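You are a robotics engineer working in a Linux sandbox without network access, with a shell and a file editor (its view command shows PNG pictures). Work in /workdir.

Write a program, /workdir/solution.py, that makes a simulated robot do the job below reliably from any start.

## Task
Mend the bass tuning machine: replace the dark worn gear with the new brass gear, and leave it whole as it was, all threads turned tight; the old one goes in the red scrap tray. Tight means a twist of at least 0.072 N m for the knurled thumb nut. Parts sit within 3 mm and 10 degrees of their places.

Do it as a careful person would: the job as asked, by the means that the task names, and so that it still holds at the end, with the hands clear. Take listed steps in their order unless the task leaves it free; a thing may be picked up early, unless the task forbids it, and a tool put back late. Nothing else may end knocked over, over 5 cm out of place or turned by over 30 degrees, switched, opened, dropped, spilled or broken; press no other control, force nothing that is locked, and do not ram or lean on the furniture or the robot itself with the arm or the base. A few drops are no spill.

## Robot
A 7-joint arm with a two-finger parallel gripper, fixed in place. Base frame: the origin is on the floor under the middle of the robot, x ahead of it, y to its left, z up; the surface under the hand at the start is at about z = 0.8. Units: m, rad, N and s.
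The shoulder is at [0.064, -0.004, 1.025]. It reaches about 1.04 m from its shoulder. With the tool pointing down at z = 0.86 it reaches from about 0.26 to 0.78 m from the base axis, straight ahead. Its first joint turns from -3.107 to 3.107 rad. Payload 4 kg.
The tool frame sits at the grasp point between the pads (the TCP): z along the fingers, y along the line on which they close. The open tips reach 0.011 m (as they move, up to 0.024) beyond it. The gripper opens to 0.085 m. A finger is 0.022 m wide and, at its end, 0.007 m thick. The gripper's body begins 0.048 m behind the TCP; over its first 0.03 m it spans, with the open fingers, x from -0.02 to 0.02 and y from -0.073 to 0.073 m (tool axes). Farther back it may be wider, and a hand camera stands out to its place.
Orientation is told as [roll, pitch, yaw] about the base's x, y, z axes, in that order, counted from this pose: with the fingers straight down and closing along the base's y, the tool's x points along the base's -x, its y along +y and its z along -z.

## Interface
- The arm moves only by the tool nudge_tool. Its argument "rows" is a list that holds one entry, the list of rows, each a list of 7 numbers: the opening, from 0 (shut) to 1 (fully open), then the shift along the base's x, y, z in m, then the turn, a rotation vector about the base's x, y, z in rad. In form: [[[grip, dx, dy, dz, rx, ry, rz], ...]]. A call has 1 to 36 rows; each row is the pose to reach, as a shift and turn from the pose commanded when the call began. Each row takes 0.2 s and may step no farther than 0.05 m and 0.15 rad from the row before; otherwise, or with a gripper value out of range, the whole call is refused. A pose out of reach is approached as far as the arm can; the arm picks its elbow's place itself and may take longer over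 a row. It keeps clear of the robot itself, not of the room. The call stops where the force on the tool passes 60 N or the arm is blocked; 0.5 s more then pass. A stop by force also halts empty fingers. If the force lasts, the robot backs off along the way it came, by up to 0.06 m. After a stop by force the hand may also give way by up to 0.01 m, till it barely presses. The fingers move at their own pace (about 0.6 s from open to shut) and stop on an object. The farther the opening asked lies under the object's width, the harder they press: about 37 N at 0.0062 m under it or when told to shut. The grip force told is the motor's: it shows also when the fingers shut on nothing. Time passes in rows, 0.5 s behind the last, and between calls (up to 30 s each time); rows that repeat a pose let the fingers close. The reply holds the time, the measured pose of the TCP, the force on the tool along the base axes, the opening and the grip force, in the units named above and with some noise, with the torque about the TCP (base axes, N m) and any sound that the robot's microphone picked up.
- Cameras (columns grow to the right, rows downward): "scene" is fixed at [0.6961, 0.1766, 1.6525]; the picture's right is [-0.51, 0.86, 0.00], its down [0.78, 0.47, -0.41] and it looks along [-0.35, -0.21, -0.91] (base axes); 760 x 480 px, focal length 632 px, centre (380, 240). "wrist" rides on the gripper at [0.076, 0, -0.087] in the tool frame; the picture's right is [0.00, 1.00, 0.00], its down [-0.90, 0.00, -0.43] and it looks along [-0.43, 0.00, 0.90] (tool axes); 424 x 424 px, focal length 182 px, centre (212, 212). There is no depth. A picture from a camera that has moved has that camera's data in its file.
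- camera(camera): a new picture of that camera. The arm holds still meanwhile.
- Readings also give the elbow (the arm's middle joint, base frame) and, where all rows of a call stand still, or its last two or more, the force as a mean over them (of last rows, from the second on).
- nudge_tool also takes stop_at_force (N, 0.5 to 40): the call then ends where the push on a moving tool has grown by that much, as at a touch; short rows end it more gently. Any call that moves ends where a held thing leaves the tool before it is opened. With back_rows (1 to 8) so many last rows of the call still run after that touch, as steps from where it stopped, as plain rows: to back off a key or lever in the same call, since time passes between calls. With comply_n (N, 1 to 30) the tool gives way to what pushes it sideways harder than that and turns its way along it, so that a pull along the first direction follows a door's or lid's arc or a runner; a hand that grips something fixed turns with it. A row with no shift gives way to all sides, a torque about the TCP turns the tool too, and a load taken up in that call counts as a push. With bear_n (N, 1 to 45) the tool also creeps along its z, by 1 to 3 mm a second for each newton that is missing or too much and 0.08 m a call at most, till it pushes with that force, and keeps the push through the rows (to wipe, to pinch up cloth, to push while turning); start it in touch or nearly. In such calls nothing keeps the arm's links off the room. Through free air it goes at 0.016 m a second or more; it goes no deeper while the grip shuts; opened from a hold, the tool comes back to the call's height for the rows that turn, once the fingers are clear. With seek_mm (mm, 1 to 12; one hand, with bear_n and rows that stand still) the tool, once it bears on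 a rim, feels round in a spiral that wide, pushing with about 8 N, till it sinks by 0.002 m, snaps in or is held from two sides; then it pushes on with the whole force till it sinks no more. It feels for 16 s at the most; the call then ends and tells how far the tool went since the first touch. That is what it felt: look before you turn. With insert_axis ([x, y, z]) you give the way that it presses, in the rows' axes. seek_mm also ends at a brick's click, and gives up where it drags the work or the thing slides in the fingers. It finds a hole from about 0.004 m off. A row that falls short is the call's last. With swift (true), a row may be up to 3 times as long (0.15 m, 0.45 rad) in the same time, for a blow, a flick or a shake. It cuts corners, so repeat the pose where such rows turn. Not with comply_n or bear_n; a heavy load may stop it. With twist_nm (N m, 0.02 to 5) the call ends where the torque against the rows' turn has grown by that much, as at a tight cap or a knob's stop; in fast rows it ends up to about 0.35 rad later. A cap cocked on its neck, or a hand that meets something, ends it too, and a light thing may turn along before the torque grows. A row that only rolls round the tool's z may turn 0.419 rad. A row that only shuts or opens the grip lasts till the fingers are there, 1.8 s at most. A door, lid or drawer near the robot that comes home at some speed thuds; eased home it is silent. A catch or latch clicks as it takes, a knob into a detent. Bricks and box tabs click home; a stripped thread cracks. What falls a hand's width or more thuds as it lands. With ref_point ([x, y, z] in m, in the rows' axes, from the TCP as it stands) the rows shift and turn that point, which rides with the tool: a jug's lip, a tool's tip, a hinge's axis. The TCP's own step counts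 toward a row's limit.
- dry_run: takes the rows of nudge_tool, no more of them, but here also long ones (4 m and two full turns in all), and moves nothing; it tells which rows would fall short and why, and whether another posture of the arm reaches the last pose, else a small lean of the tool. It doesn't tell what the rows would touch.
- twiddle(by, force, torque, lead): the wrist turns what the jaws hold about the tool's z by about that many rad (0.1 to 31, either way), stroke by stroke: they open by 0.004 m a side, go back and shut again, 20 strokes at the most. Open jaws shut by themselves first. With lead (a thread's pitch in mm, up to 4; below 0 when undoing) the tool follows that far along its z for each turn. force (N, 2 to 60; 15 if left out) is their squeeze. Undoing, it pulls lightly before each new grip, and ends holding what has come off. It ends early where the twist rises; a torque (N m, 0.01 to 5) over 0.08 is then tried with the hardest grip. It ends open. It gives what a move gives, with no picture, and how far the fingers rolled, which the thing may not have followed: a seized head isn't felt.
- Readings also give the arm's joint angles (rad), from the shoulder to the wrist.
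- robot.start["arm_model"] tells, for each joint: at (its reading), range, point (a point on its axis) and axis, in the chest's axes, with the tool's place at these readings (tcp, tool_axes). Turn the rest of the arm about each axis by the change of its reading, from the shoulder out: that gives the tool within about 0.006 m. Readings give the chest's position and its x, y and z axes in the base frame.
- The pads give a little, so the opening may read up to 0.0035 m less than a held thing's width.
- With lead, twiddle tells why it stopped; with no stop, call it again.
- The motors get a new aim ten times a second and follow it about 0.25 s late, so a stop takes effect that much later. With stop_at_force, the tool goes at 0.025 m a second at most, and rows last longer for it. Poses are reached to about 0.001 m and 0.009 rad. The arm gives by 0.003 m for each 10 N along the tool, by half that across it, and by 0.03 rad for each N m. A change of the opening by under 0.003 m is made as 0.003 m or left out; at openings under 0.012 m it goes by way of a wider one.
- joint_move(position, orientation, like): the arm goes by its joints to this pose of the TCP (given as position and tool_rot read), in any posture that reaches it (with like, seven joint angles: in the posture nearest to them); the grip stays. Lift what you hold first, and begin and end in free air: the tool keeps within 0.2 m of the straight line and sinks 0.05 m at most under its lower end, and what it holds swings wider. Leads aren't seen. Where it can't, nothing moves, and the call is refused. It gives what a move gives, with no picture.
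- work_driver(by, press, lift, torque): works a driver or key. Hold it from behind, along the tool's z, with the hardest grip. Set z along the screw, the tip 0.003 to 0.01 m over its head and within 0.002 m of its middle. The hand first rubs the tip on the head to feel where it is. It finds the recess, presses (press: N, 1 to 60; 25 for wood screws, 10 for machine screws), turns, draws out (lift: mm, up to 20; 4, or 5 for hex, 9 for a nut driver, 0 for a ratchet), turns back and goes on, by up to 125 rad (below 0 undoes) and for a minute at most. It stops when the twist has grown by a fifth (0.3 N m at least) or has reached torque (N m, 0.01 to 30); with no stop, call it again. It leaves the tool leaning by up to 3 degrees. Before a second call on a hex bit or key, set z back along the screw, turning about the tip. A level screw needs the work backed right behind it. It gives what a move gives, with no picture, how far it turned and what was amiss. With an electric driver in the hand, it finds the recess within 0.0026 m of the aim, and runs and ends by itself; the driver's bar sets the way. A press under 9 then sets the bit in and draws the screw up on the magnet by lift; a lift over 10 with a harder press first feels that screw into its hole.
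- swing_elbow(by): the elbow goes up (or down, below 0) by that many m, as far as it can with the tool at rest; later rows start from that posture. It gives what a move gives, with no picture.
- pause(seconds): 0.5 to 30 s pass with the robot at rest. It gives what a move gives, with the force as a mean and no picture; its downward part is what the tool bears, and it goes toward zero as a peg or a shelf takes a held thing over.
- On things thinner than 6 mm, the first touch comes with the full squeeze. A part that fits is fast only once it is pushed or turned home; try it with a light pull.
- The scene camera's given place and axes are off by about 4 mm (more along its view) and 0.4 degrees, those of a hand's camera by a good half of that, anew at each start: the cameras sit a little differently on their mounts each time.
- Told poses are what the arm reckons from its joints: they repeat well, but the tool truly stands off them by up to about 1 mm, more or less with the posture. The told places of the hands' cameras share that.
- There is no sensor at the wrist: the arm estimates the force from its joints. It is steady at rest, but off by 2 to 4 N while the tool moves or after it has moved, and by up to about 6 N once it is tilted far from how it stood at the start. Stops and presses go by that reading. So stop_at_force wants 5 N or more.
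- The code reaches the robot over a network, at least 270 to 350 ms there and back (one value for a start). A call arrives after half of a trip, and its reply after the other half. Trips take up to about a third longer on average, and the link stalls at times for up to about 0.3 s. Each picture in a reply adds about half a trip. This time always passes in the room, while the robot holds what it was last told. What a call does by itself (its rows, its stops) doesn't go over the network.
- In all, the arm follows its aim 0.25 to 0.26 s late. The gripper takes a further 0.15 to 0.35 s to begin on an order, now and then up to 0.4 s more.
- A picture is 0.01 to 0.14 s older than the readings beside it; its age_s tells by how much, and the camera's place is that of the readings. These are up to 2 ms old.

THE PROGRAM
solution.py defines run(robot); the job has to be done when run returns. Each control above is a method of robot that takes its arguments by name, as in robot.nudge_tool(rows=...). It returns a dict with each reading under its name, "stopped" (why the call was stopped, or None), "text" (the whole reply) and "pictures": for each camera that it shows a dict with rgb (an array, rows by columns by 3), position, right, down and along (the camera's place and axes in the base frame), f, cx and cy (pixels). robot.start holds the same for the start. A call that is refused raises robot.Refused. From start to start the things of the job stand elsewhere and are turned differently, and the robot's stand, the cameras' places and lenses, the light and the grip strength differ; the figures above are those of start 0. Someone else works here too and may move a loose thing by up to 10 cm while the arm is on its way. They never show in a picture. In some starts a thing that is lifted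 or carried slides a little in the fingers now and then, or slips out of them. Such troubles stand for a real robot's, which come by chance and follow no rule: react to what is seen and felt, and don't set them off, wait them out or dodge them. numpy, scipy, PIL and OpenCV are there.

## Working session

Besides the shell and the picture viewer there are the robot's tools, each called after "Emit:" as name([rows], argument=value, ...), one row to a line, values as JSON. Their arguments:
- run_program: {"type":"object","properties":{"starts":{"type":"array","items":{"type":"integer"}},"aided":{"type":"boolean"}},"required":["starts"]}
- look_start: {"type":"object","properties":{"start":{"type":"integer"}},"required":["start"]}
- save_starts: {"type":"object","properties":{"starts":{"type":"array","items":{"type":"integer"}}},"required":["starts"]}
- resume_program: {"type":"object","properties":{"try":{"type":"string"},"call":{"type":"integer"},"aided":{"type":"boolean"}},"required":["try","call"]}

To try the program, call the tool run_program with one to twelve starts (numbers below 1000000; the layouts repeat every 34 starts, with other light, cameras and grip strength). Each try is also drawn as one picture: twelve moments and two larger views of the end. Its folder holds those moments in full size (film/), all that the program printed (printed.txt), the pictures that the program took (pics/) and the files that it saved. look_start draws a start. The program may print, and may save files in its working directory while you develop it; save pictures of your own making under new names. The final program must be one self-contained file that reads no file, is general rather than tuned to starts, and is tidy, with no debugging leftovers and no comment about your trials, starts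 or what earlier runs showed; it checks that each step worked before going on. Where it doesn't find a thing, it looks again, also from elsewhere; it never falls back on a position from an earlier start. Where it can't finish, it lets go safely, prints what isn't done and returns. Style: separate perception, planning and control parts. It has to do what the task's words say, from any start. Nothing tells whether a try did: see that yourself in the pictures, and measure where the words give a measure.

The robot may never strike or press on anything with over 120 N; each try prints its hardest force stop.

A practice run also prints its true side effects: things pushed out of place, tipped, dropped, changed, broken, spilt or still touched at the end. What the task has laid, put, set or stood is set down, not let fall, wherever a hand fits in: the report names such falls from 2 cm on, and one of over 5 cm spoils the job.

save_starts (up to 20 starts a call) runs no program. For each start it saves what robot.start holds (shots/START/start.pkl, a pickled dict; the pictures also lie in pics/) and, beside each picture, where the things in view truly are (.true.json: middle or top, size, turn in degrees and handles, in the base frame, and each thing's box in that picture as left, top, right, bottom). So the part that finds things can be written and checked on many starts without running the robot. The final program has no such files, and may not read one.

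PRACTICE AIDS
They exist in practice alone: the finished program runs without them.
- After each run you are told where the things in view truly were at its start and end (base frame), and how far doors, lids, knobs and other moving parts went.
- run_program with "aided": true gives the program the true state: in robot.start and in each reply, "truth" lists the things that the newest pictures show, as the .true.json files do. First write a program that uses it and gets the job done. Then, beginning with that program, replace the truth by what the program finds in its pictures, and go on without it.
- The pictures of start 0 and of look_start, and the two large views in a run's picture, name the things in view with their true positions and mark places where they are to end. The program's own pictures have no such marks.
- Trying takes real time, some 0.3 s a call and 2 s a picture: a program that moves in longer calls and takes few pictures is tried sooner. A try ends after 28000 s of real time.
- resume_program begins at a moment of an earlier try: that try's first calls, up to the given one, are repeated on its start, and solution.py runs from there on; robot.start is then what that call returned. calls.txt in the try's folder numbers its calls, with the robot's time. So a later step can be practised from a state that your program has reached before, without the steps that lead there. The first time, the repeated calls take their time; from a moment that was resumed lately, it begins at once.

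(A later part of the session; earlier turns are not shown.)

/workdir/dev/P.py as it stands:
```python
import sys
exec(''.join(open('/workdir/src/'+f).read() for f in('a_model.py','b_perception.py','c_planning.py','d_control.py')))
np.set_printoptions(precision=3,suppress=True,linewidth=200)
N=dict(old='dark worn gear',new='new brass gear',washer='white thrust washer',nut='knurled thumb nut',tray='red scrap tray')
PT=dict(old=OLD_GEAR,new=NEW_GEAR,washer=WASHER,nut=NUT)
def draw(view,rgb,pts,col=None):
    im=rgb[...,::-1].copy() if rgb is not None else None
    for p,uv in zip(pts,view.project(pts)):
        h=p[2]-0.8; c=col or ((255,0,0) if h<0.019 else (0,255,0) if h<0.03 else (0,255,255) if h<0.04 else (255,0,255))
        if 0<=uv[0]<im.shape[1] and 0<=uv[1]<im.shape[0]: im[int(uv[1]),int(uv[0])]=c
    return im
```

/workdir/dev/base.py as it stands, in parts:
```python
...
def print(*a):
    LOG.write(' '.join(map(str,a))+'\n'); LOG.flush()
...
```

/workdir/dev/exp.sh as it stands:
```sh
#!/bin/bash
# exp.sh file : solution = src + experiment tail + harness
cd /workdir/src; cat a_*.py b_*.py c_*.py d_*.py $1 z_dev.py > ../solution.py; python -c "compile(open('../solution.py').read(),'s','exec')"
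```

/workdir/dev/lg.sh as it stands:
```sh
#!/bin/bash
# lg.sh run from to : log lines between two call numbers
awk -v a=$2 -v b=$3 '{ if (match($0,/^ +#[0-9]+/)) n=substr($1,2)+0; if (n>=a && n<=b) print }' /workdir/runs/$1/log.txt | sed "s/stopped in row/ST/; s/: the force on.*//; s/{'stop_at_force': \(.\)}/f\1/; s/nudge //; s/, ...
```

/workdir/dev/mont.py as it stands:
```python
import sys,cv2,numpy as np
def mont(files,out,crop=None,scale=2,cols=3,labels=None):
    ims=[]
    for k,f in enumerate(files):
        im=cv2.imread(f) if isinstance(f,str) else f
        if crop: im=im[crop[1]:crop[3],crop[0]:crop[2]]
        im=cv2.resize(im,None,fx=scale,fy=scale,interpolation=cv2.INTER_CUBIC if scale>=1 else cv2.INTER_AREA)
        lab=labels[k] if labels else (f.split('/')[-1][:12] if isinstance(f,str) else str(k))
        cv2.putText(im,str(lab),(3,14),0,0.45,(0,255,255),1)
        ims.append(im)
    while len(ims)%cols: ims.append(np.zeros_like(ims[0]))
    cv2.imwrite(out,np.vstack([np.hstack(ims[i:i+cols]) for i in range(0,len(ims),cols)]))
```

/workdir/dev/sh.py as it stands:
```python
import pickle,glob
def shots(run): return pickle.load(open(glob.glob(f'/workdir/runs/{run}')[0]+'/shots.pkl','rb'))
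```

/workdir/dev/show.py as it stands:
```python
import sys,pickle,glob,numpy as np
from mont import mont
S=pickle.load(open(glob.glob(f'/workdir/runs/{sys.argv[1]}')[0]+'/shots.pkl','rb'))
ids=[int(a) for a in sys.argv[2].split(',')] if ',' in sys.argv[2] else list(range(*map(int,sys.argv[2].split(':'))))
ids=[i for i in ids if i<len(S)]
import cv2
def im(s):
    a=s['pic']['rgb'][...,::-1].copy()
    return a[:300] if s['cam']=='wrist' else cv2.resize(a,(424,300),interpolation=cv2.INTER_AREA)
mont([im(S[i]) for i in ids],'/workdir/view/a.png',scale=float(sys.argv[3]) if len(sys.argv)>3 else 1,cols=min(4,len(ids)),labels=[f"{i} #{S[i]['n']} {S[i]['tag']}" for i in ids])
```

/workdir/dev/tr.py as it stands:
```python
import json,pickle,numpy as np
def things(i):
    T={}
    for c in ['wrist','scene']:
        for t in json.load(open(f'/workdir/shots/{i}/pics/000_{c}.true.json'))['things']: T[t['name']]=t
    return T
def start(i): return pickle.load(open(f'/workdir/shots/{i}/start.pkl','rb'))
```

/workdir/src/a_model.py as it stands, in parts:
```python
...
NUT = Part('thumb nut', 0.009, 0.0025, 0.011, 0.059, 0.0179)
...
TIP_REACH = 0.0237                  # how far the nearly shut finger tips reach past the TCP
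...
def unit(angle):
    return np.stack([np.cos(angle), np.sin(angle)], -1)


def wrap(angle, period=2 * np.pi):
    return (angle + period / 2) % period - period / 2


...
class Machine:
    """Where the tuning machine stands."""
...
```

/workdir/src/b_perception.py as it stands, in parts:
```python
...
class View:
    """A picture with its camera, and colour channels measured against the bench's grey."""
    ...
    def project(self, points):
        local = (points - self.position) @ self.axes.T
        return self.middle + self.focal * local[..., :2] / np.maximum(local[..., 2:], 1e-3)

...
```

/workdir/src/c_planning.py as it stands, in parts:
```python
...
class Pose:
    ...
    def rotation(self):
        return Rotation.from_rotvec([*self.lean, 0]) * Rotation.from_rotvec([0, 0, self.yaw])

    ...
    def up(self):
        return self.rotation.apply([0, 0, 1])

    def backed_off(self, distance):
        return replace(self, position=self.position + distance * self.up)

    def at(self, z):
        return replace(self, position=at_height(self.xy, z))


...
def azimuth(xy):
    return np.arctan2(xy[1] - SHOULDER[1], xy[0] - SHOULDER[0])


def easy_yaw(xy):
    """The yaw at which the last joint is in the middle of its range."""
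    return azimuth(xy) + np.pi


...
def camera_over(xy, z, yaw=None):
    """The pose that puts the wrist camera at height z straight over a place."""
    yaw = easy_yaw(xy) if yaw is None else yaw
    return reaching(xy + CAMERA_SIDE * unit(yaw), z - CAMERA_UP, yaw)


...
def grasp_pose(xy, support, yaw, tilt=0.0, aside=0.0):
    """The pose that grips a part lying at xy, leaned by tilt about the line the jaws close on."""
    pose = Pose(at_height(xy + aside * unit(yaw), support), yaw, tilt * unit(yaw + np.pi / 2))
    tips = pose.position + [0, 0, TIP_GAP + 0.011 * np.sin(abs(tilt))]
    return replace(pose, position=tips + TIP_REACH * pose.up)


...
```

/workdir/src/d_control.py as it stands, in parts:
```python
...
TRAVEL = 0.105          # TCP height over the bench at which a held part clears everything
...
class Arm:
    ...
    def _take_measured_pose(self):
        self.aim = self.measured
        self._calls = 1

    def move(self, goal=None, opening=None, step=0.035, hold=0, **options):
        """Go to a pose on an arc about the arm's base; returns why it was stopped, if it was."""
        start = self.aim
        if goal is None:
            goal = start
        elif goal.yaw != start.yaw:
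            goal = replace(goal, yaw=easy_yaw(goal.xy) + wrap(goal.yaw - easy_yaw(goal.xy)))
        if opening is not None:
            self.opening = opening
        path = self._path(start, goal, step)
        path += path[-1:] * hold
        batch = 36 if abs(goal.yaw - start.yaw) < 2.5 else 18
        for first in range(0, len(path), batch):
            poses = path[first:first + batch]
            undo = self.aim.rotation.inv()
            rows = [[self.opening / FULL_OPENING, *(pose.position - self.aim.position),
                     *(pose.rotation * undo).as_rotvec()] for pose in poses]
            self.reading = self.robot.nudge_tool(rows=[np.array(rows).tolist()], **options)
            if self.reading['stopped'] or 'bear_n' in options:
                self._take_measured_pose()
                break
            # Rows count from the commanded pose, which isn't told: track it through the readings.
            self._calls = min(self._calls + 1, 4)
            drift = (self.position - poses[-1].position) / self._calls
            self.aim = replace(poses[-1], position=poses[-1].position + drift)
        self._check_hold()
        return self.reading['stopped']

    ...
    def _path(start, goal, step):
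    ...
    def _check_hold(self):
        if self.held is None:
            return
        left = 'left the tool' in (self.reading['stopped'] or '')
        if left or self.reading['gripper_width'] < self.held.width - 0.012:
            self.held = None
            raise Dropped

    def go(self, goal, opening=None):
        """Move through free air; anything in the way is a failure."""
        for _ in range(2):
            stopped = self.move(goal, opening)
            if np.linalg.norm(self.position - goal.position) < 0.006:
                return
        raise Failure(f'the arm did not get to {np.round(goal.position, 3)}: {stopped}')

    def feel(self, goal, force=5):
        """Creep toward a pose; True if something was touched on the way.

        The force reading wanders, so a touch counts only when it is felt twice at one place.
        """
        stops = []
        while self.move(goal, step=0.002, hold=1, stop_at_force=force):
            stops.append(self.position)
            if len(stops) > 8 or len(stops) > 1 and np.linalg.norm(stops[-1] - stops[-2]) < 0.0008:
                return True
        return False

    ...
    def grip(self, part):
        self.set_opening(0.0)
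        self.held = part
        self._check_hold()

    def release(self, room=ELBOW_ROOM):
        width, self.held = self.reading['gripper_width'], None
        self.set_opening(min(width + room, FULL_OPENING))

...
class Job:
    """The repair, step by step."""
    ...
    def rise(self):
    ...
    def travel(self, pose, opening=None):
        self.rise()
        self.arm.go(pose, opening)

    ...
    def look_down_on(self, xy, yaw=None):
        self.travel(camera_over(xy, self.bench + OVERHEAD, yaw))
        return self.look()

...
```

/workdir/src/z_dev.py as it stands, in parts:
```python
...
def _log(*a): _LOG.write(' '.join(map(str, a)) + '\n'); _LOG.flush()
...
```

```bash
cd /workdir/dev; cat > crop.py <<'E'
"""crop.py part run:shot ... : magnified crops round a part's true place"""
import sys,cv2
from P import *
from sh import shots
from mont import mont
ims=[];lab=[]
for a in sys.argv[1:]:
    if ':' not in a: part=a; continue
    r,ids=a.split(':'); S=shots(r)
    for i in ids.split(','):
        s=S[int(i)]; v=View(s['pic']); t=s['truth'][N[part]]; uv=v.project(np.array(t['centre']))
        d=np.linalg.norm(np.array(t['centre'])-v.position); h=max(8,int(0.022/d*v.focal))
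        c=cv2.getRectSubPix(s['pic']['rgb'][...,::-1].copy(),(2*h,2*h),tuple(map(float,uv)))
        ims.append(cv2.resize(c,(256,256),interpolation=cv2.INTER_CUBIC)); lab.append(f"{r[9:]}:{i} {part} t{t['tilt']}")
mont(ims,'/workdir/view/a.png',scale=1,cols=min(6,len(ims)),labels=lab)
E
python crop.py nut 018_start19:1,10,11,12,29,30,31,32 018_start9:19,20,21,22
```

```text
Traceback (most recent call last):
  File "/workdir/dev/crop.py", line 11, in <module>
    s=S[int(i)]; v=View(s['pic']); t=s['truth'][N[part]]; uv=v.project(np.array(t['centre']))
                                     ~~~~~~~~~~^^^^^^^^^
KeyError: 'knurled thumb nut'
```

View /workdir/view/a.png

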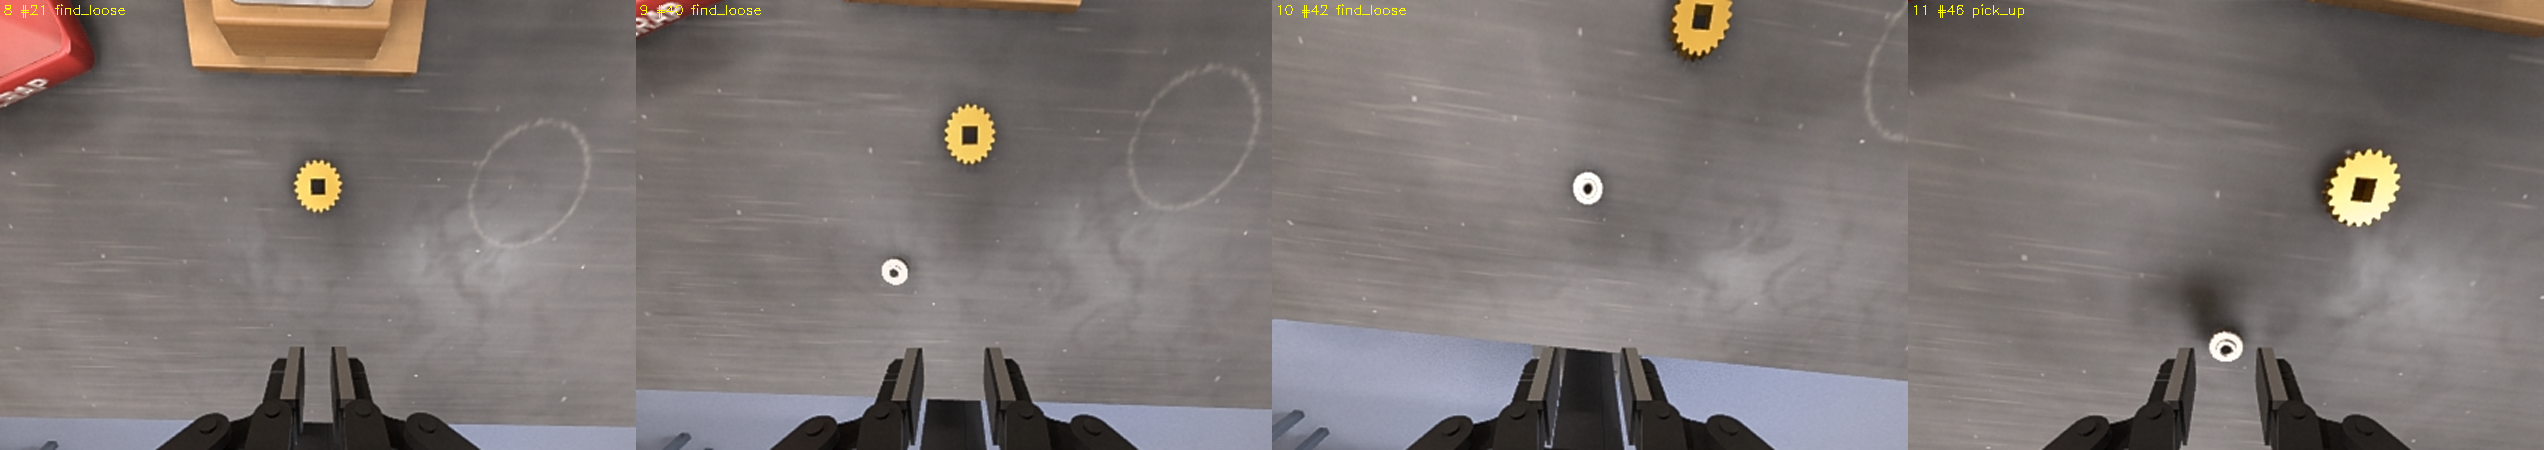

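```bash
cd /workdir/dev; sed -i 's/        s=S\[int(i)\]; v=View/        if N[part] not in S[int(i)]["truth"]: continue\n        s=S[int(i)]; v=View/' crop.py; python crop.py nut 018_start19:1,10,11,12,29,30,31,32 018_start9:22,23,24,25
```

```text
(no output)
```

View /workdir/view/a.png

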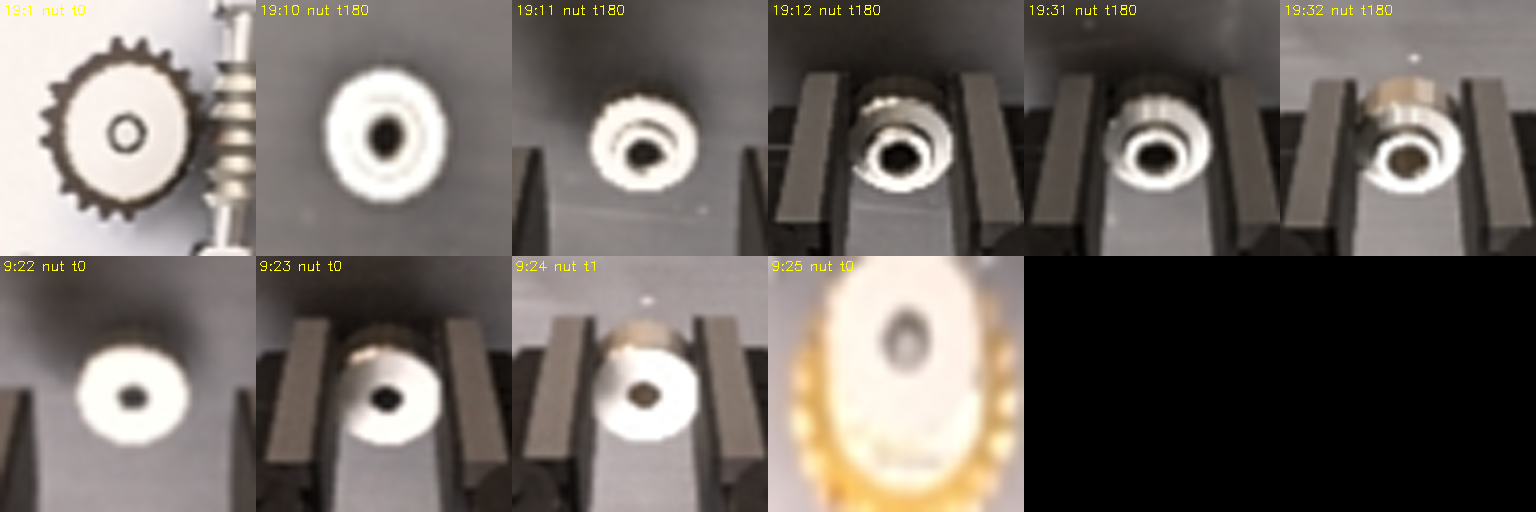

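```bash
cd /workdir; cat > dev/e1.py <<'E'

def run(robot):
    job = Job(robot); arm = job.arm
    job.machine = m = Machine(np.array([0.6646, 0.0191]), -0.003, 0.7992)
    arm.opening = 0.012
    _log('SAY', robot.start['text'][:700].replace('\n', ' | '))
    pose = camera_over(np.array([0.7336, 0.4481]), 0.9992, job.work_yaw)
    path = arm._path(arm.aim, pose, 0.035)
    undo = arm.aim.rotation.inv()
    rows = [[0.14, *(p.position - arm.aim.position), *(p.rotation * undo).as_rotvec()] for p in path]
    _log('SAY', robot.dry_run(rows=[np.array(rows).tolist()])['text'][:900].replace('\n', ' | '))
    arm.move(pose)
    _log('SAY', {k: v for k, v in arm.reading.items() if k not in ('pictures', 'truth')})
    _log('SAY', robot.start.get('arm_model'))
E
sed -i "s/            else:\n                s.last/XX/" src/z_dev.py; python - <<'E'
p='/workdir/src/z_dev.py'; s=open(p).read()
s=s.replace("            else:\n                s.last","            elif name != 'dry_run':\n                s.last")
open(p,'w').write(s)
E
dev/exp.sh ../dev/e1.py
```

```text
(no output)
```

Emit:
resume_program(try="018_start13", call=14)

```text
start 13: the program ran to its end; ended at 32 s after 2 calls; force stops 0; side effects: none; picture: runs/019_start13/film.png
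truly, at the start (base frame, m): new brass gear middle [0.568, 0.02, 0.805], turned 0.0 degrees; knurled thumb nut middle [0.665, 0.02, 0.864], turned -90.0 degrees; dark worn gear middle [0.665, 0.02, 0.848], turned -90.0 degrees; scrap top [0.673, 0.164, 0.804], turned -111.0 degrees
truly, at the end (base frame, m): new brass gear middle [0.568, 0.02, 0.805], turned 0.0 degrees; white thrust washer middle [0.665, 0.02, 0.856], turned -90.0 degrees; knurled thumb nut middle [0.665, 0.02, 0.864], turned -90.0 degrees; dark worn gear middle [0.665, 0.02, 0.848], turned -90.0 degrees; scrap top [0.673, 0.164, 0.804], turned -111.0 degrees; first tuning peg middle [0.748, 0.185, 0.833], turned to -0.0 degrees (shut 0.0, open 360.0); first string post middle [0.779, 0.185, 0.857], turned to -0.0 degrees (shut 0.0, open 360.0); second tuning peg middle [0.748, 0.151, 0.833], turned to -0.0 degrees (shut 0.0, open 360.0); second string post middle [0.779, 0.151, 0.857], turned to -0.0 degrees (shut 0.0, open 360.0); red scrap tray middle [0.673, 0.164, 0.81], turned -111.0 degrees; third tuning peg middle [0.748, 0.117, 0.833], turned to -0.0 degrees (shut 0.0, open 360.0); third string post middle [0.779, 0.117, 0.857], turned to -0.0 degrees (shut 0.0, open 360.0); fourth string post middle [0.821, 0.185, 0.857], turned to 0.0 degrees (shut 0.0, open 360.0); fifth string post middle [0.821, 0.151, 0.857], turned to 0.0 degrees (shut 0.0, open 360.0); cork-faced neck rest middle [0.8, 0.3, 0.818], turned -90.0 degrees; sixth string post middle [0.821, 0.117, 0.857], turned to 0.0 degrees (shut 0.0, open 360.0)
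truly, parts that move: third tuning peg turns from 0 (shut) to 360 (open) degrees: -0 at the start, -0 to -0 on the way, -0 at the end; second tuning peg turns from 0 (shut) to 360 (open) degrees: -0 at the start, -0 to -0 on the way, -0 at the end; first tuning peg turns from 0 (shut) to 360 (open) degrees: -0 at the start, -0 to -0 on the way, -0 at the end; sixth tuning peg turns from 0 (shut) to 360 (open) degrees: 0 at the start, 0 to 0 on the way, 0 at the end; fourth string post turns from 0 (shut) to 360 (open) degrees: 0 at the start, 0 to 0 on the way, 0 at the end; fifth tuning peg turns from 0 (shut) to 360 (open) degrees: 0 at the start, 0 to 0 on the way, 0 at the end; fourth tuning peg turns from 0 (shut) to 360 (open) degrees: 0 at the start, 0 to 0 on the way, 0 at the end; first string post turns from 0 (shut) to 360 (open) degrees: -0 at the start, -0 to -0 on the way, -0 at the end
```

```bash
cd /workdir; grep -E 'SAY|Error' runs/019_start13/log.txt | cut -c5-1500; python dev/show.py 018_start13 4,4 1.3
```

```text
time: 28.1 | position: [0.6641, 0.0192, 0.9042] | tool_rot: [-0.002, 0.002, 3.138] | wrist_force: [2.0, 1.9, -0.8] | moment: [-0.22, 0.35, 0.05] | gripper_width: 0.0116 | grasp_force: 0.0 | joint angles: [2.721, -1.016, 2.08, 1.105, 0.845, 1.435, -0.49] | elbow: [0.3901, -0.131, 1.2511] | joints allow a turn about the tool's z of: [2.967, -3.665] | chest position: [0.0, -0.0001, 1.0248] | chest axes: [[1.0, 0.0, 0.0], [0.0, 1.0, 0.0], [0.0, 0.0, 1.0]]
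would fall short: row 7, 8, 9, 10, 11, 12, 13, 14 (row 7: joint 1 at its end (1 is at the shoulder); short by 0.011 m and 0.0 rad; another posture of the arm reaches the last pose)
{'stopped': None, 'text': "time: 31.4\nposition: [0.6976, 0.2125, 0.9075]\ntool_rot: [-0.049, 0.063, 3.136]\nwrist_force: [1.6, 2.3, -0.6]\nmoment: [-0.34, 0.26, 0.01]\ngripper_width: 0.0116\ngrasp_force: 0.0\njoint angles: [3.061, -1.246, 1.67, 0.841, 1.271, 1.635, -0.77]\nelbow: [0.457, -0.0189, 1.1651]\nout of reach, approached as far as the arm can: row 7 (row 7: joint 1 at its end (1 is at the shoulder); short by 0.011 m and 0.0 rad)\njoints allow a turn about the tool's z of: [2.269, -3.84]\nchest position: [0.0, -0.0001, 1.0248]\nchest axes: [[1.0, 0.0, 0.0], [0.0, 1.0, 0.0], [0.0, 0.0, 1.0]]", 'time': 31.4, 'position': [0.6976, 0.2125, 0.9075], 'tool_rot': [-0.049, 0.063, 3.136], 'wrist_force': [1.6, 2.3, -0.6], 'moment': [-0.34, 0.26, 0.01], 'gripper_width': 0.0116, 'grasp_force': 0.0, 'joint angles': [3.061, -1.246, 1.67, 0.841, 1.271, 1.635, -0.77], 'elbow': [0.457, -0.0189, 1.1651], 'out of reach, approached as far as the arm can': 'row 7 (row 7: joint 1 at its end (1 is at the shoulder); short by 0.011 m and 0.0 rad)', "joints allow a turn about the tool's z of": [2.269, -3.84], 'chest position': [0.0, -0.0001, 1.0248], 'chest axes': [[1.0, 0.0, 0.0], [0.0, 1.0, 0.0], [0.0, 0.0, 1.0]]}
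{'at': [2.07781, -0.40143, 1.29416, 1.59488, 0.38519, 1.6544, 2.36719], 'range': [[-3.05433, 3.05433], [-2.19911, 2.19911], [-3.05433, 3.05433], [0.03491, 2.53073], [-3.05433, 3.05433], [-2.04204, 2.04204], [-3.05433, 3.05433]], 'point': [[0.06, 0.0, -0.1284], [0.0647, 0.0026, 0.0], [0.1102, -0.0662, 0.1937], [0.1458, -0.1339, 0.3897], [0.2904, 0.015, 0.4097], [0.3659, 0.0888, 0.4187], [0.3657, 0.0892, 0.2512]], 'axis': [[0.0, 0.0, 1.0], [-0.8742, -0.4856, 0.0], [-0.1898, 0.3416, -0.9205], [-0.6688, 0.6414, 0.3759], [-0.714, -0.695, -0.0845], [-0.6976, 0.7165, 0.0017], [0.0004, -0.002, 1.0]], 'slides': [False, False, False, False, False, False, False], 'tcp': [0.3657, 0.0895, 0.1092], 'tool_axes': [[-1.0, 0.0024, 0.0004], [0.0024, 1.0, 0.002], [-0.0004, 0.002, -1.0]]}
```

```bash
cd /workdir/dev; python - <<'E'
from tr import *
np.set_printoptions(precision=2,suppress=True)
for i in range(34):
    s=start(i); print(i,np.array(s['joint angles']),np.array(s['position']),np.array(s['tool_rot'])[2:],end='\n' if i%2 else '  | ')
E
```

```text
0 [ 0.84  0.58  1.65  1.5  -0.58  1.67 -2.38] [ 0.46 -0.05  1.09] [0.]  | 1 [-0.62  0.41 -1.2   1.36  0.39  1.61  2.61] [0.46 0.06 1.12] [-0.]
2 [-1.26  0.1   0.04  1.44 -0.    1.6  -1.84] [ 0.16 -0.34  1.14] [0.]  | 3 [-0.32  0.01  0.13  1.5  -0.    1.63 -2.69] [ 0.35 -0.14  1.16] [0.]
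4 [-0.16  0.23  0.53  1.4  -0.12  1.54 -2.46] [ 0.41 -0.22  1.11] [0.]  | 5 [-0.54  0.37 -1.23  1.41  0.35  1.6   2.48] [0.43 0.11 1.12] [0.]
6 [ 0.03  0.31  0.42  1.43 -0.13  1.43 -2.75] [ 0.48 -0.12  1.07] [0.]  | 7 [ 0.4   0.46 -0.3   1.16  0.13  1.54  2.47] [0.47 0.27 1.09] [-0.]
8 [-0.93  0.05  0.    1.49  0.    1.59 -2.21] [ 0.26 -0.27  1.14] [-0.]  | 9 [ 0.06  0.3   0.71  1.45 -0.19  1.47 -2.49] [ 0.44 -0.18  1.08] [0.]
10 [ 2.07 -0.42  1.28  1.59  0.4   1.67  2.37] [0.37 0.08 1.14] [0.]  | 11 [ 1.2   0.3   0.04  1.36 -0.01  1.48  1.98] [0.23 0.41 1.09] [0.]
12 [-0.07  0.23  0.58  1.43 -0.13  1.52 -2.5 ] [ 0.42 -0.19  1.11] [0.]  | 13 [ 2.08 -0.4   1.29  1.59  0.39  1.66  2.37] [0.37 0.09 1.13] [-0.]
14 [ 0.25  0.47 -0.45  1.2   0.2   1.51  2.48] [0.49 0.24 1.07] [-0.]  | 15 [-0.18  0.54 -0.84  1.13  0.39  1.62  2.57] [0.53 0.13 1.1 ] [0.]
16 [-0.21  0.15  0.27  1.35 -0.04  1.64 -2.68] [ 0.41 -0.15  1.15] [0.]  | 17 [-0.32  0.23  0.36  1.25 -0.08  1.67 -2.48] [ 0.4  -0.22  1.16] [-0.]
18 [-0.13  0.27  0.51  1.36 -0.13  1.54 -2.52] [ 0.43 -0.2   1.11] [0.]  | 19 [ 0.96  0.27 -0.    1.42  0.    1.46  2.18] [0.3  0.35 1.09] [0.]
20 [-0.39  0.23  0.36  1.4  -0.08  1.52 -2.4 ] [ 0.39 -0.25  1.11] [0.]  | 21 [ 0.16  0.22  0.59  1.45 -0.13  1.5  -2.72] [ 0.45 -0.11  1.1 ] [0.]
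22 [-0.14  0.53 -0.81  1.19  0.38  1.56  2.55] [0.52 0.14 1.08] [0.]  | 23 [-0.51  0.46  0.37  1.21 -0.16  1.5  -2.28] [ 0.43 -0.33  1.07] [0.01]
24 [-0.53  0.47  0.4   1.22 -0.17  1.49 -2.24] [ 0.42 -0.34  1.06] [0.]  | 25 [ 2.07 -0.34  1.32  1.56  0.34  1.66  2.41] [0.36 0.1  1.14] [0.]
26 [ 1.57  0.28  0.01  1.32 -0.    1.54  1.59] [0.06 0.43 1.11] [0.]  | 27 [-0.59  0.25  0.22  1.19 -0.05  1.71 -2.35] [ 0.37 -0.28  1.17] [0.]
28 [-0.51  0.24  0.27  1.23 -0.06  1.68 -2.38] [ 0.38 -0.27  1.16] [0.]  | 29 [-0.55  0.26  0.43  1.39 -0.11  1.52 -2.17] [ 0.33 -0.32  1.11] [-0.]
30 [ 0.24  0.27 -0.46  1.4   0.12  1.5   2.45] [0.41 0.22 1.1 ] [-0.]  | 31 [-1.18  0.3   0.03  1.42 -0.01  1.43 -1.93] [ 0.22 -0.4   1.07] [-0.]
32 [ 0.05  0.29 -0.59  1.36  0.16  1.53  2.52] [0.43 0.19 1.11] [0.]  | 33 [ 0.07  0.24  0.66  1.48 -0.15  1.47 -2.55] [ 0.43 -0.17  1.09] [-0.]
```

View /workdir/runs/018_start13/film.png

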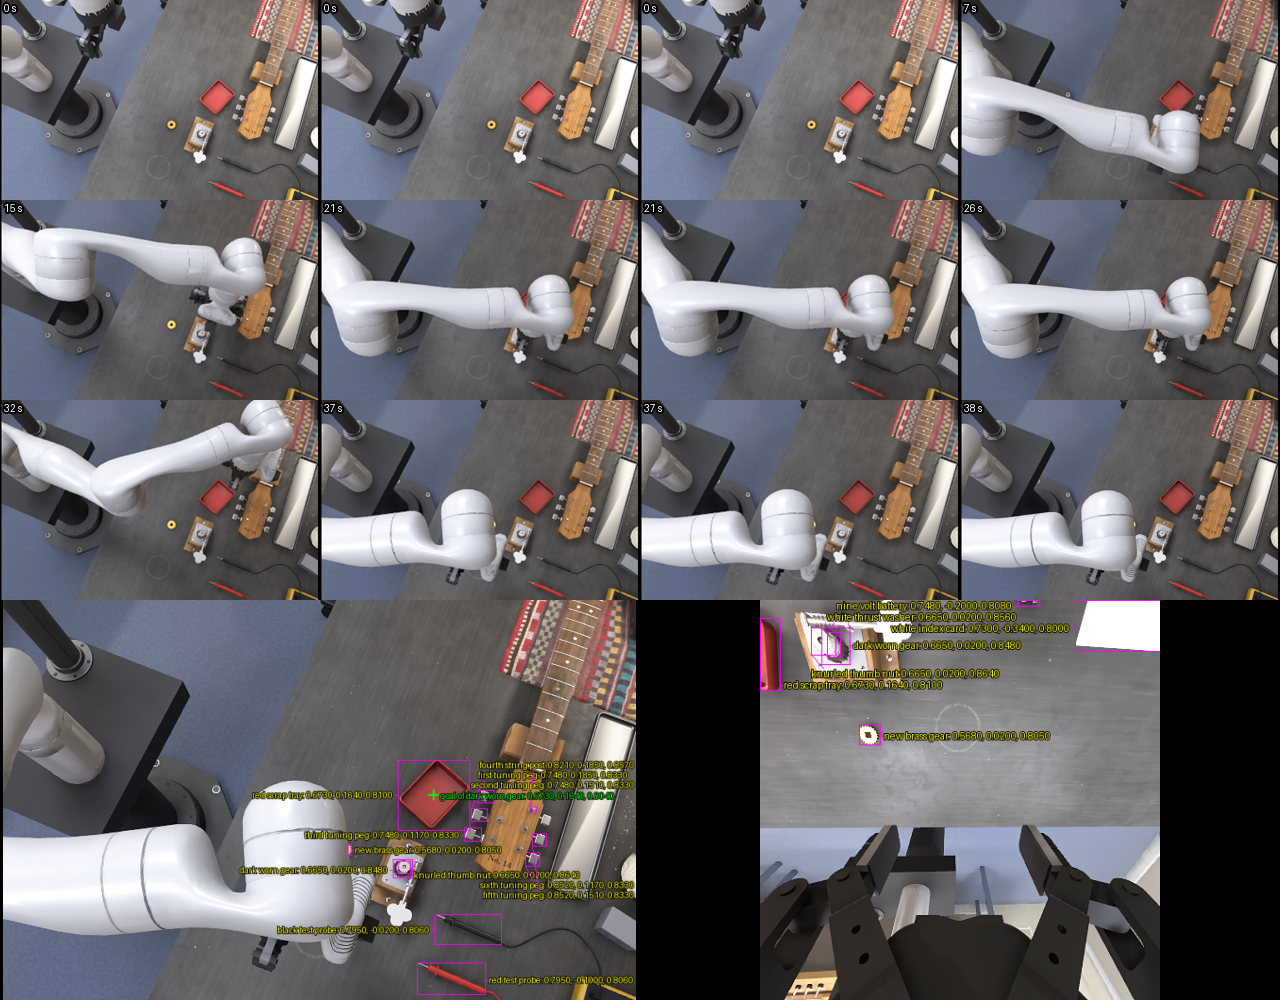

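```bash
cd /workdir; python - <<'E'
p='src/d_control.py'; s=open(p).read()
def rep(a,b):
    global s
    assert s.count(a)==1,(s.count(a),a); s=s.replace(a,b)
rep('''            if self.reading['stopped'] or 'bear_n' in options:
''','''            if self.reading['stopped'] or 'bear_n' in options or 'out of reach' in self.reading['text']:
''')
rep('''    def feel(self, goal, force=5):''','''    def untwist(self):
        """High over the bench: take the plain posture, elbow up and every joint far from its ends."""
        position = self.position
        try:
            self.reading = self.robot.joint_move(
                position=position.tolist(), orientation=[0.0, 0.0, wrap(easy_yaw(position))],
                like=[azimuth(position), 0.4, 0.0, 1.4, 0.0, 1.35, 0.0])
        except self.robot.Refused:
            return
        self._take_measured_pose()
        self._check_hold()

    def feel(self, goal, force=5):''')
open(p,'w').write(s)
E
grep -E 'measure_machine' runs/018_start19/log.txt | tail -1; dev/lg.sh 018_start19 163 165 200
cat > dev/e1.py <<'E'

def run(robot):
    job = Job(robot); arm = job.arm
    job.machine = m = Machine(np.array([0.7148, 0.0197]), 0.0, 0.8002)
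    arm.opening = 0.029
    def nut(v=None):
        r = robot.camera(camera='wrist'); t = [t for t in r['truth'] if 'nut' in t['name']]
        _log('SAY nut', (t[0]['centre'], t[0]['yaw'], t[0]['tilt']) if t else None); return np.array(t[0]['centre'][:2]) if t else None
    xy = nut()
    arm.go(arm.aim.at(1.0)); arm.untwist(); _log('SAY', arm.reading['joint angles'])
    yaw = job.work_yaw + np.pi / 2
    for step, aside in enumerate((-0.0034, 0.0004)):
        pick = grasp_pose(xy, job.bench, yaw, np.pi / 4, aside)
        job.travel(pick.at(job.bench + TRAVEL), 0.029)
        arm.go(pick.backed_off(0.035)); nut()
        arm.feel(pick.at(pick.position[2] + 0.004)); arm.feel(pick.at(pick.position[2] - 0.006)); _log('SAY touch', arm.position - pick.position, arm.reading['joint angles'])
        arm.move(pick.at(arm.position[2] + 0.0005), hold=1)
        arm.grip(NUT); _log('SAY w', arm.reading['gripper_width']); nut()
        arm.go(arm.aim.at(job.bench + 0.06))
        put = grasp_pose(xy, job.bench, yaw, -np.pi / 4)
        arm.go(put.at(job.bench + 0.06)); nut()
        arm.feel(put.at(put.position[2] - 0.006)); _log('SAY touch', arm.position - put.position, arm.reading['joint angles']); nut()
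        arm.release(); nut()
        job.rise()
        job.look_down_on(xy); xy = nut()
        job.look_down_on(xy + [0, 0.06]); job.look_down_on(xy - [0, 0.06])
        robot.camera(camera='scene')
E
dev/exp.sh ../dev/e1.py
```

```text
  = measure_machine [M([0.7146 0.0197] 0.1 0.8002) [ 0.0001 -0.001   0.0019 -0.0031 -0.0016 -0.0008] 1.0000]
    #163  t 507.7 [0.5386,-0.061,0.9054] [0.001,0.009,3.014] F [0.2,3.8,-0.2] w 0.0115 0.2   
    #164 SHOT29 wrist
  = spot_rings [S([ 0.6147 -0.0714  0.8112] 0 1.00)]
  = measure_ring S([ 0.6149 -0.071   0.8112] 0 1.00)
  = find_loose [S([ 0.6149 -0.071   0.8112] 0 1.00)]
  = plan_grasp G(P([ 0.6149 -0.071   0.8254] 3.01 [-0. -0.]) True)
    #165  t 509.8 [0.6153,-0.0711,0.9044] [0.003,0.003,3.014] F [-0.4,2.6,-1.7] w 0.0288 0.0   
```

Emit:
resume_program(try="018_start19", call=164, aided=true)

```text
start 19: the program ran to its end; ended at 512 s after 3 calls; force stops 0; side effects: none; picture: runs/020_start19/film.png
truly, at the start (base frame, m): new brass gear middle [0.628, 0.012, 0.805], turned -177.0 degrees; white thrust washer middle [0.715, 0.02, 0.856], turned -90.0 degrees; knurled thumb nut middle [0.715, 0.02, 0.864], turned -90.0 degrees; dark worn gear middle [0.715, 0.02, 0.848], turned -90.0 degrees; scrap top [0.704, 0.186, 0.804], turned -72.0 degrees
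truly, at the end (base frame, m): 
truly, parts that move: third tuning peg turns from 0 (shut) to 360 (open) degrees: -0 at the start, -0 to -0 on the way, -0 at the end; second tuning peg turns from 0 (shut) to 360 (open) degrees: -0 at the start, -0 to -0 on the way, -0 at the end; first tuning peg turns from 0 (shut) to 360 (open) degrees: -0 at the start, -0 to -0 on the way, -0 at the end; sixth tuning peg turns from 0 (shut) to 360 (open) degrees: 0 at the start, 0 to 0 on the way, 0 at the end; fifth tuning peg turns from 0 (shut) to 360 (open) degrees: 0 at the start, 0 to 0 on the way, 0 at the end; fourth tuning peg turns from 0 (shut) to 360 (open) degrees: 0 at the start, 0 to 0 on the way, 0 at the end
Traceback (most recent call last):
  File "solution.py", line 1289, in run
    _spy = _Spy(robot); _run(_spy)
                        ~~~~^^^^^^
  File "solution.py", line 1224, in run
    pick = grasp_pose(xy, job.bench, yaw, np.pi / 4, aside)
  File "solution.py", line 542, in grasp_pose
    pose = Pose(at_height(xy + aside * unit(yaw), support), yaw, tilt * unit(yaw + np.pi / 2))
                          ~~~^~~~~~~~~~~~~~~~~~~
TypeError: unsupported operand type(s) for +: 'NoneType' and 'float'
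```

```bash
cd /workdir; grep -E 'SAY|Error|Failure' runs/020_start19/log.txt | cut -c1-200; python dev/show.py 020_start19 1:13 1
```

```text
SAY nut None
SAY [-0.11, 0.45, 0.026, 1.422, -0.009, 1.271, 0.009]
TypeError: unsupported operand type(s) for +: 'NoneType' and 'float'Traceback (most recent call last):
  File "/workdir/dev/show.py", line 10, in <module>
    mont([im(S[i]) for i in ids],'/workdir/view/a.png',scale=float(sys.argv[3]) if len(sys.argv)>3 else 1,cols=min(4,len(ids)),labels=[f"{i} #{S[i]['n']} {S[i]['tag']}" for i in ids])
    ~~~~^^^^^^^^^^^^^^^^^^^^^^^^^^^^^^^^^^^^^^^^^^^^^^^^^^^^^^^^^^^^^^^^^^^^^^^^^^^^^^^^^^^^^^^^^^^^^^^^^^^^^^^^^^^^^^^^^^^^^^^^^^^^^^^^^^^^^^^^^^^^^^^^^^^^^^^^^^^^^^^^^^^^^^^^^^^^^^^
  File "/workdir/dev/mont.py", line 11, in mont
    while len(ims)%cols: ims.append(np.zeros_like(ims[0]))
          ~~~~~~~~^~~~~
ZeroDivisionError: integer modulo by zero
```

View /workdir/view/a.png

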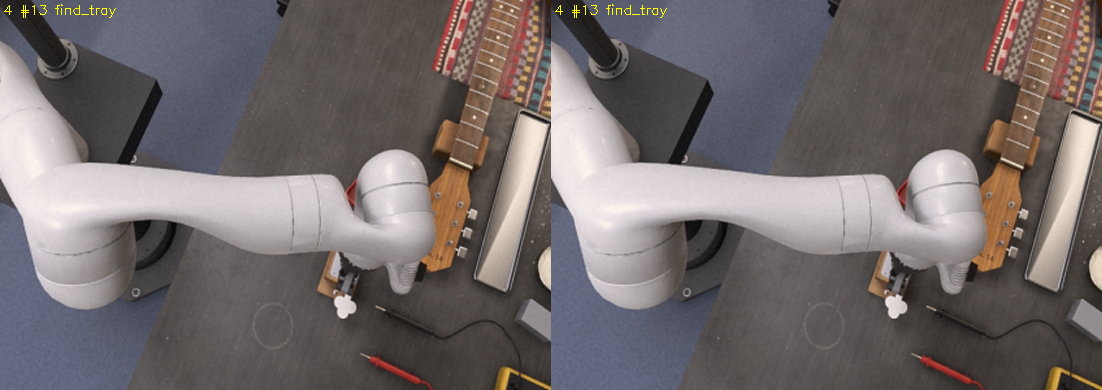

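```bash
cd /workdir; python - <<'E'
p='dev/e1.py'; s=open(p).read()
s=s.replace("    xy = nut()\n","    xy = np.array([0.6149, -0.071])\n").replace("        arm.release(); nut()\n","        arm.release(); nut(); xy = arm.position[:2] - TIP_REACH * put.up[:2] + (0.0036 if step == 0 else -0.001) * unit(yaw); _log('SAY guess', xy)\n").replace("job.look_down_on(xy); xy = nut()","job.look_down_on(xy)")
open(p,'w').write(s)
E
dev/exp.sh ../dev/e1.py
```

```text
(no output)
```

Emit:
resume_program(try="018_start19", call=164, aided=true)

```text
start 19: the program ran to its end; ended at 575 s after 36 calls; force stops 0; side effects: none; picture: runs/021_start19/film.png
truly, at the start (base frame, m): new brass gear middle [0.628, 0.012, 0.805], turned -177.0 degrees; white thrust washer middle [0.715, 0.02, 0.856], turned -90.0 degrees; knurled thumb nut middle [0.715, 0.02, 0.864], turned -90.0 degrees; dark worn gear middle [0.715, 0.02, 0.848], turned -90.0 degrees; scrap top [0.704, 0.186, 0.804], turned -72.0 degrees
truly, at the end (base frame, m): new brass gear middle [0.715, 0.02, 0.849], turned 179.0 degrees; white thrust washer middle [0.715, 0.02, 0.856], turned -112.0 degrees; knurled thumb nut middle [0.614, -0.06, 0.805], turned 112.0 degrees; dark worn gear middle [0.705, 0.185, 0.808], turned -90.0 degrees; scrap top [0.704, 0.186, 0.804], turned -72.0 degrees; nine volt battery middle [0.798, -0.2, 0.808], turned -180.0 degrees; red test probe middle [0.845, -0.1, 0.806], turned -90.0 degrees; black test probe middle [0.845, -0.02, 0.806], turned -90.0 degrees; third tuning peg middle [0.798, 0.117, 0.833], turned to -0.0 degrees (shut 0.0, open 360.0); red scrap tray middle [0.704, 0.186, 0.81], turned -72.0 degrees; white index card middle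 [0.78, -0.34, 0.8], turned -90.0 degrees; cream spare pickup middle [0.89, -0.21, 0.807], turned -82.0 degrees; second tuning peg middle [0.798, 0.151, 0.833], turned to -0.0 degrees (shut 0.0, open 360.0); first tuning peg middle [0.798, 0.185, 0.833], turned to -0.0 degrees (shut 0.0, open 360.0); sixth tuning peg middle [0.902, 0.117, 0.833], turned to 0.0 degrees (shut 0.0, open 360.0); fifth tuning peg middle [0.902, 0.151, 0.833], turned to 0.0 degrees (shut 0.0, open 360.0)
truly, parts that move: third tuning peg turns from 0 (shut) to 360 (open) degrees: -0 at the start, -0 to -0 on the way, -0 at the end; second tuning peg turns from 0 (shut) to 360 (open) degrees: -0 at the start, -0 to -0 on the way, -0 at the end; second string post turns from 0 (shut) to 360 (open) degrees: -0 at the start, -0 to -0 on the way, -0 at the end; first tuning peg turns from 0 (shut) to 360 (open) degrees: -0 at the start, -0 to -0 on the way, -0 at the end; sixth tuning peg turns from 0 (shut) to 360 (open) degrees: 0 at the start, 0 to 0 on the way, 0 at the end; fifth tuning peg turns from 0 (shut) to 360 (open) degrees: 0 at the start, 0 to 0 on the way, 0 at the end; fourth tuning peg turns from 0 (shut) to 360 (open) degrees: 0 at the start, 0 to 0 on the way, 0 at the end; third string post turns from 0 (shut) to 360 (open) degrees: -0 at the start, -0 to -0 on the way, -0 at the end
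Traceback (most recent call last):
  File "solution.py", line 1289, in run
    _spy = _Spy(robot); _run(_spy)
                        ~~~~^^^^^^
  File "solution.py", line 1229, in run
    arm.grip(NUT); _log('SAY w', arm.reading['gripper_width']); nut()
    ~~~~~~~~^^^^^
  File "solution.py", line 754, in grip
    self._check_hold()
    ~~~~~~~~~~~~~~~~^^
  File "solution.py", line 714, in _check_hold
    raise Dropped
<run_path>.Dropped
```

```bash
cd /workdir; grep -E 'SAY|Error|Failure' runs/021_start19/log.txt | cut -c1-200; grep -o 'SHOT[0-9]*\|nut\[.*/[0-9]*' runs/021_start19/log.txt | cut -c1-40 | tr '\n' ' '; python dev/show.py 021_start19 0,1,3,4,5,6,7,8,9,10,13,14 1
```

```text
SAY [-0.11, 0.45, 0.026, 1.424, -0.009, 1.269, 0.009]
SAY nut None
SAY touch [-0.0001 -0.0001 -0.0016] [-0.733, 1.168, -0.567, 1.061, -0.201, 1.33, 2.053]
SAY w 0.0168
SAY nut ([0.615, -0.07, 0.806], -107.0, 179)
SAY nut ([0.615, -0.074, 0.846], 177.0, 90)
SAY touch [-0.0001  0.0002 -0.001 ] [0.368, 0.983, 0.152, 1.346, 0.691, 1.169, 0.908]
SAY nut ([0.615, -0.073, 0.811], 177.0, 90)
SAY nut ([0.614, -0.06, 0.805], 112.0, 0)
SAY guess [ 0.6149 -0.0745]
SAY nut ([0.614, -0.06, 0.805], 112.0, 0)
SAY touch [ 0.0004  0.     -0.0017] [-0.709, 1.15, -0.468, 1.056, -0.291, 1.349, 2.107]
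    arm.grip(NUT); _log('SAY w', arm.reading['gripper_width']); nut()
SHOT0 SHOT1 nut[0.615, -0.07, 0.806]/-107/179 tray[0 SHOT2 nut[0.615, -0.074, 0.846]/177/90 tray[0. SHOT3 nut[0.615, -0.073, 0.811]/177/90 tray[0. SHOT4 nut[0.614, -0.06, 0.805]/112/0 tray[0.70 SHOT5 nut[0.614, -0.06, 0.805]/112/0 tray[0.70 SHOT6 nut[0.614, -0.06, 0.805]/112/0 tray[0.70 SHOT7 nut[0.614, -0.06, 0.805]/112/0 tray[0.70 SHOT8 nut[0.614, -0.06, 0.805]/112/0 tray[0.70 SHOT9 nut[0.614, -0.06, 0.805]/112/0 tray[0.70 
```

View /workdir/view/a.png

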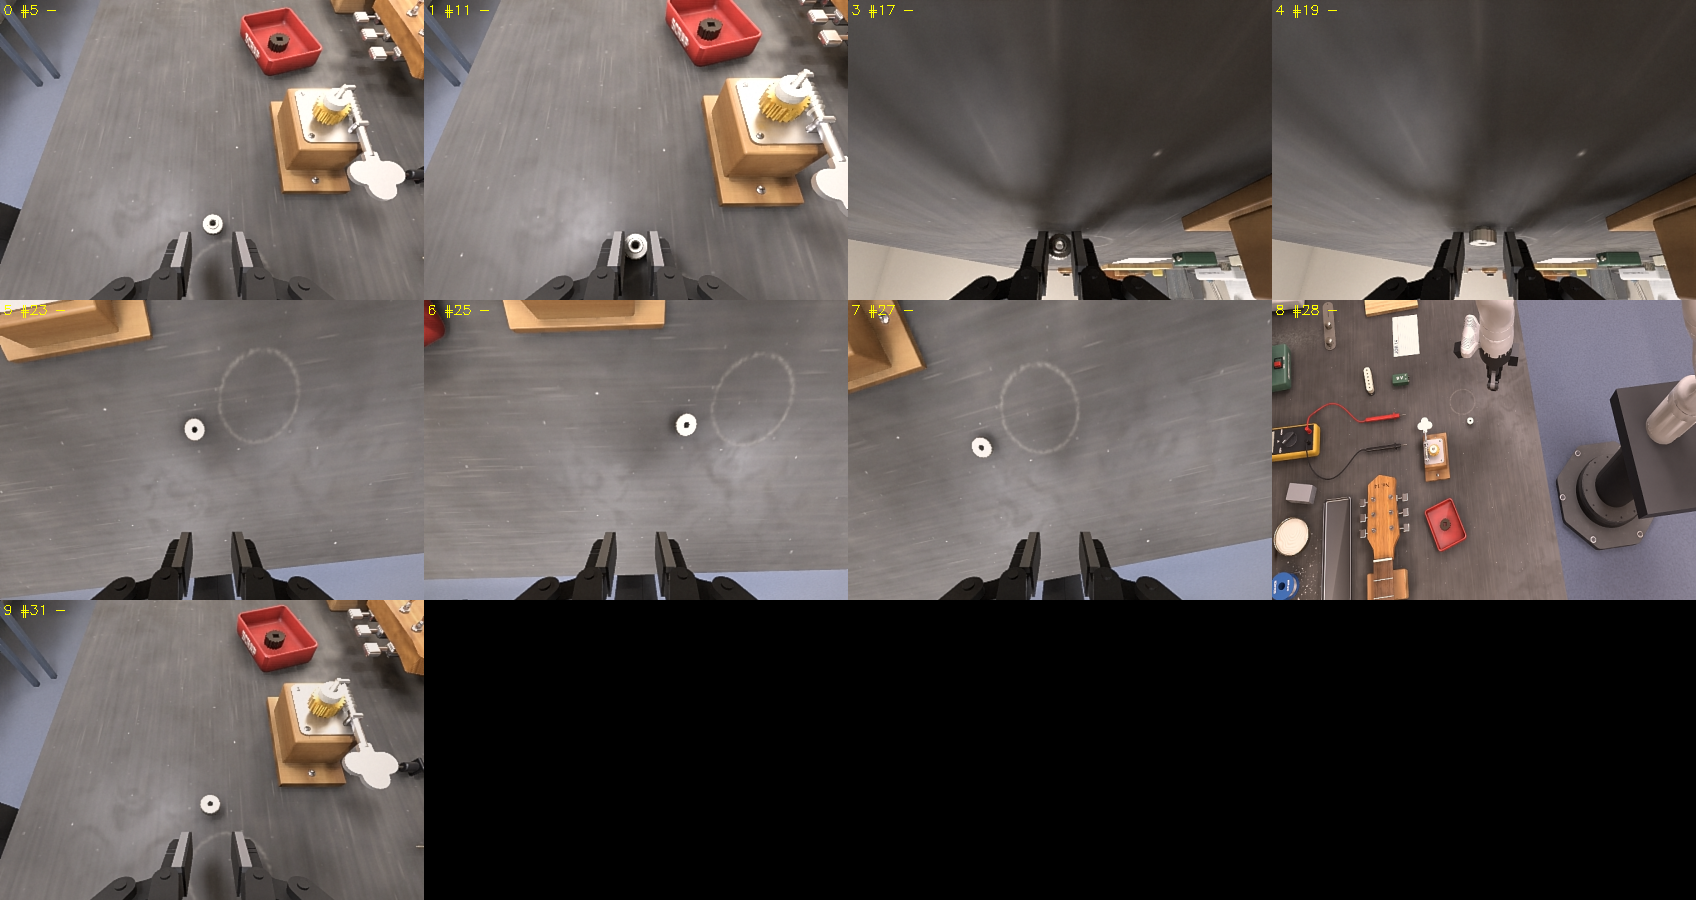

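```bash
cd /workdir; cat > dev/slips.py <<'E'
import glob,re,sys,numpy as np
np.set_printoptions(precision=3,suppress=True)
for r in sorted(sum([glob.glob(f'/workdir/runs/{p}*') for p in sys.argv[1:]],[])):
    try: L=open(r+'/log.txt').read().split('\n')
    except: continue
    P=lambda l:np.array(eval(re.search(r' t \S+ (\[.*?\])',l).group(1))); Tm=lambda l:float(re.search(r' t (\S+)',l).group(1))
    m=[l for l in L if 'measure_machine' in l]
    if not m: continue
    x=[float(a) for a in re.findall(r'-?\d+\.\d*',m[-1])[:3]]; post=np.array(x[:2]); h=np.radians(x[2]); R=np.array([[np.cos(h),np.sin(h)],[-np.sin(h),np.cos(h)]])
    loc=lambda p:np.r_[R@(p[:2]-post),p[2]-.8]
    for i,l in enumerate(L):
        if l.startswith('> '): step=l[2:]
        if 'left the tool' in l:
            mv=[k for k in L[:i] if re.match(r'\s+#\d+ (nudge|twid)',k)]
            g=[k for k in mv if float(re.search(r' w \S+ (\S+)',k).group(1))<5][-1]
            key={'nut':'nut','washer':'washer','worn':'old','brass':'new'}; k=[v for a,v in key.items() if a in step][0]
            nxt=[re.search(k+r'(\[.*?\])/(\S+)',q) for q in L[i:] if 'SHOT' in q]; nxt=[q for q in nxt if q][0]
            print(r[14:],step[:22],'from',loc(P(g)),'at',loc(P(l)),'dt %.1f'%(Tm(l)-Tm(g)),'lands',loc(np.array(eval(nxt.group(1)))),nxt.group(2))
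E
python dev/slips.py 012 013 014 018
```

```text
012_start0 take_off [washer] from [ 0.    -0.     0.078] at [-0.186  0.001  0.163] dt 6.4 lands [-0.145 -0.     0.003] -4/0
013_start0 take_off [thumb nut] from [0.    0.    0.089] at [-0.127 -0.002  0.106] dt 57.4 lands [-0.114 -0.001  0.005] 124/0
014_start10 take_off [thumb nut] from [0.    0.    0.089] at [-0.089 -0.004  0.106] dt 71.5 lands [-0.073 -0.005  0.005] -39/0
014_start14 fit [brass gear] from [-0.114 -0.004  0.023] at [-0.114 -0.005  0.105] dt 6.0 lands [-0.119 -0.     0.005] 170/0
018_start12 take_off [thumb nut] from [ 0.    -0.     0.089] at [-0.186  0.001  0.106] dt 76.1 lands [-0.189 -0.001  0.005] -133/0
018_start18 take_off [worn gear] from [-0.    0.    0.07] at [-0.     0.     0.106] dt 4.9 lands [-0.004  0.129  0.093] -99/0
018_start19 take_off [thumb nut] from [0.    0.    0.089] at [-0.114 -0.     0.106] dt 72.8 lands [-0.167  0.04   0.005] -96/180
018_start31 take_off [worn gear] from [0.    0.    0.068] at [-0.013  0.133  0.112] dt 6.5 lands [-0.002  0.077  0.004] 106/180
```

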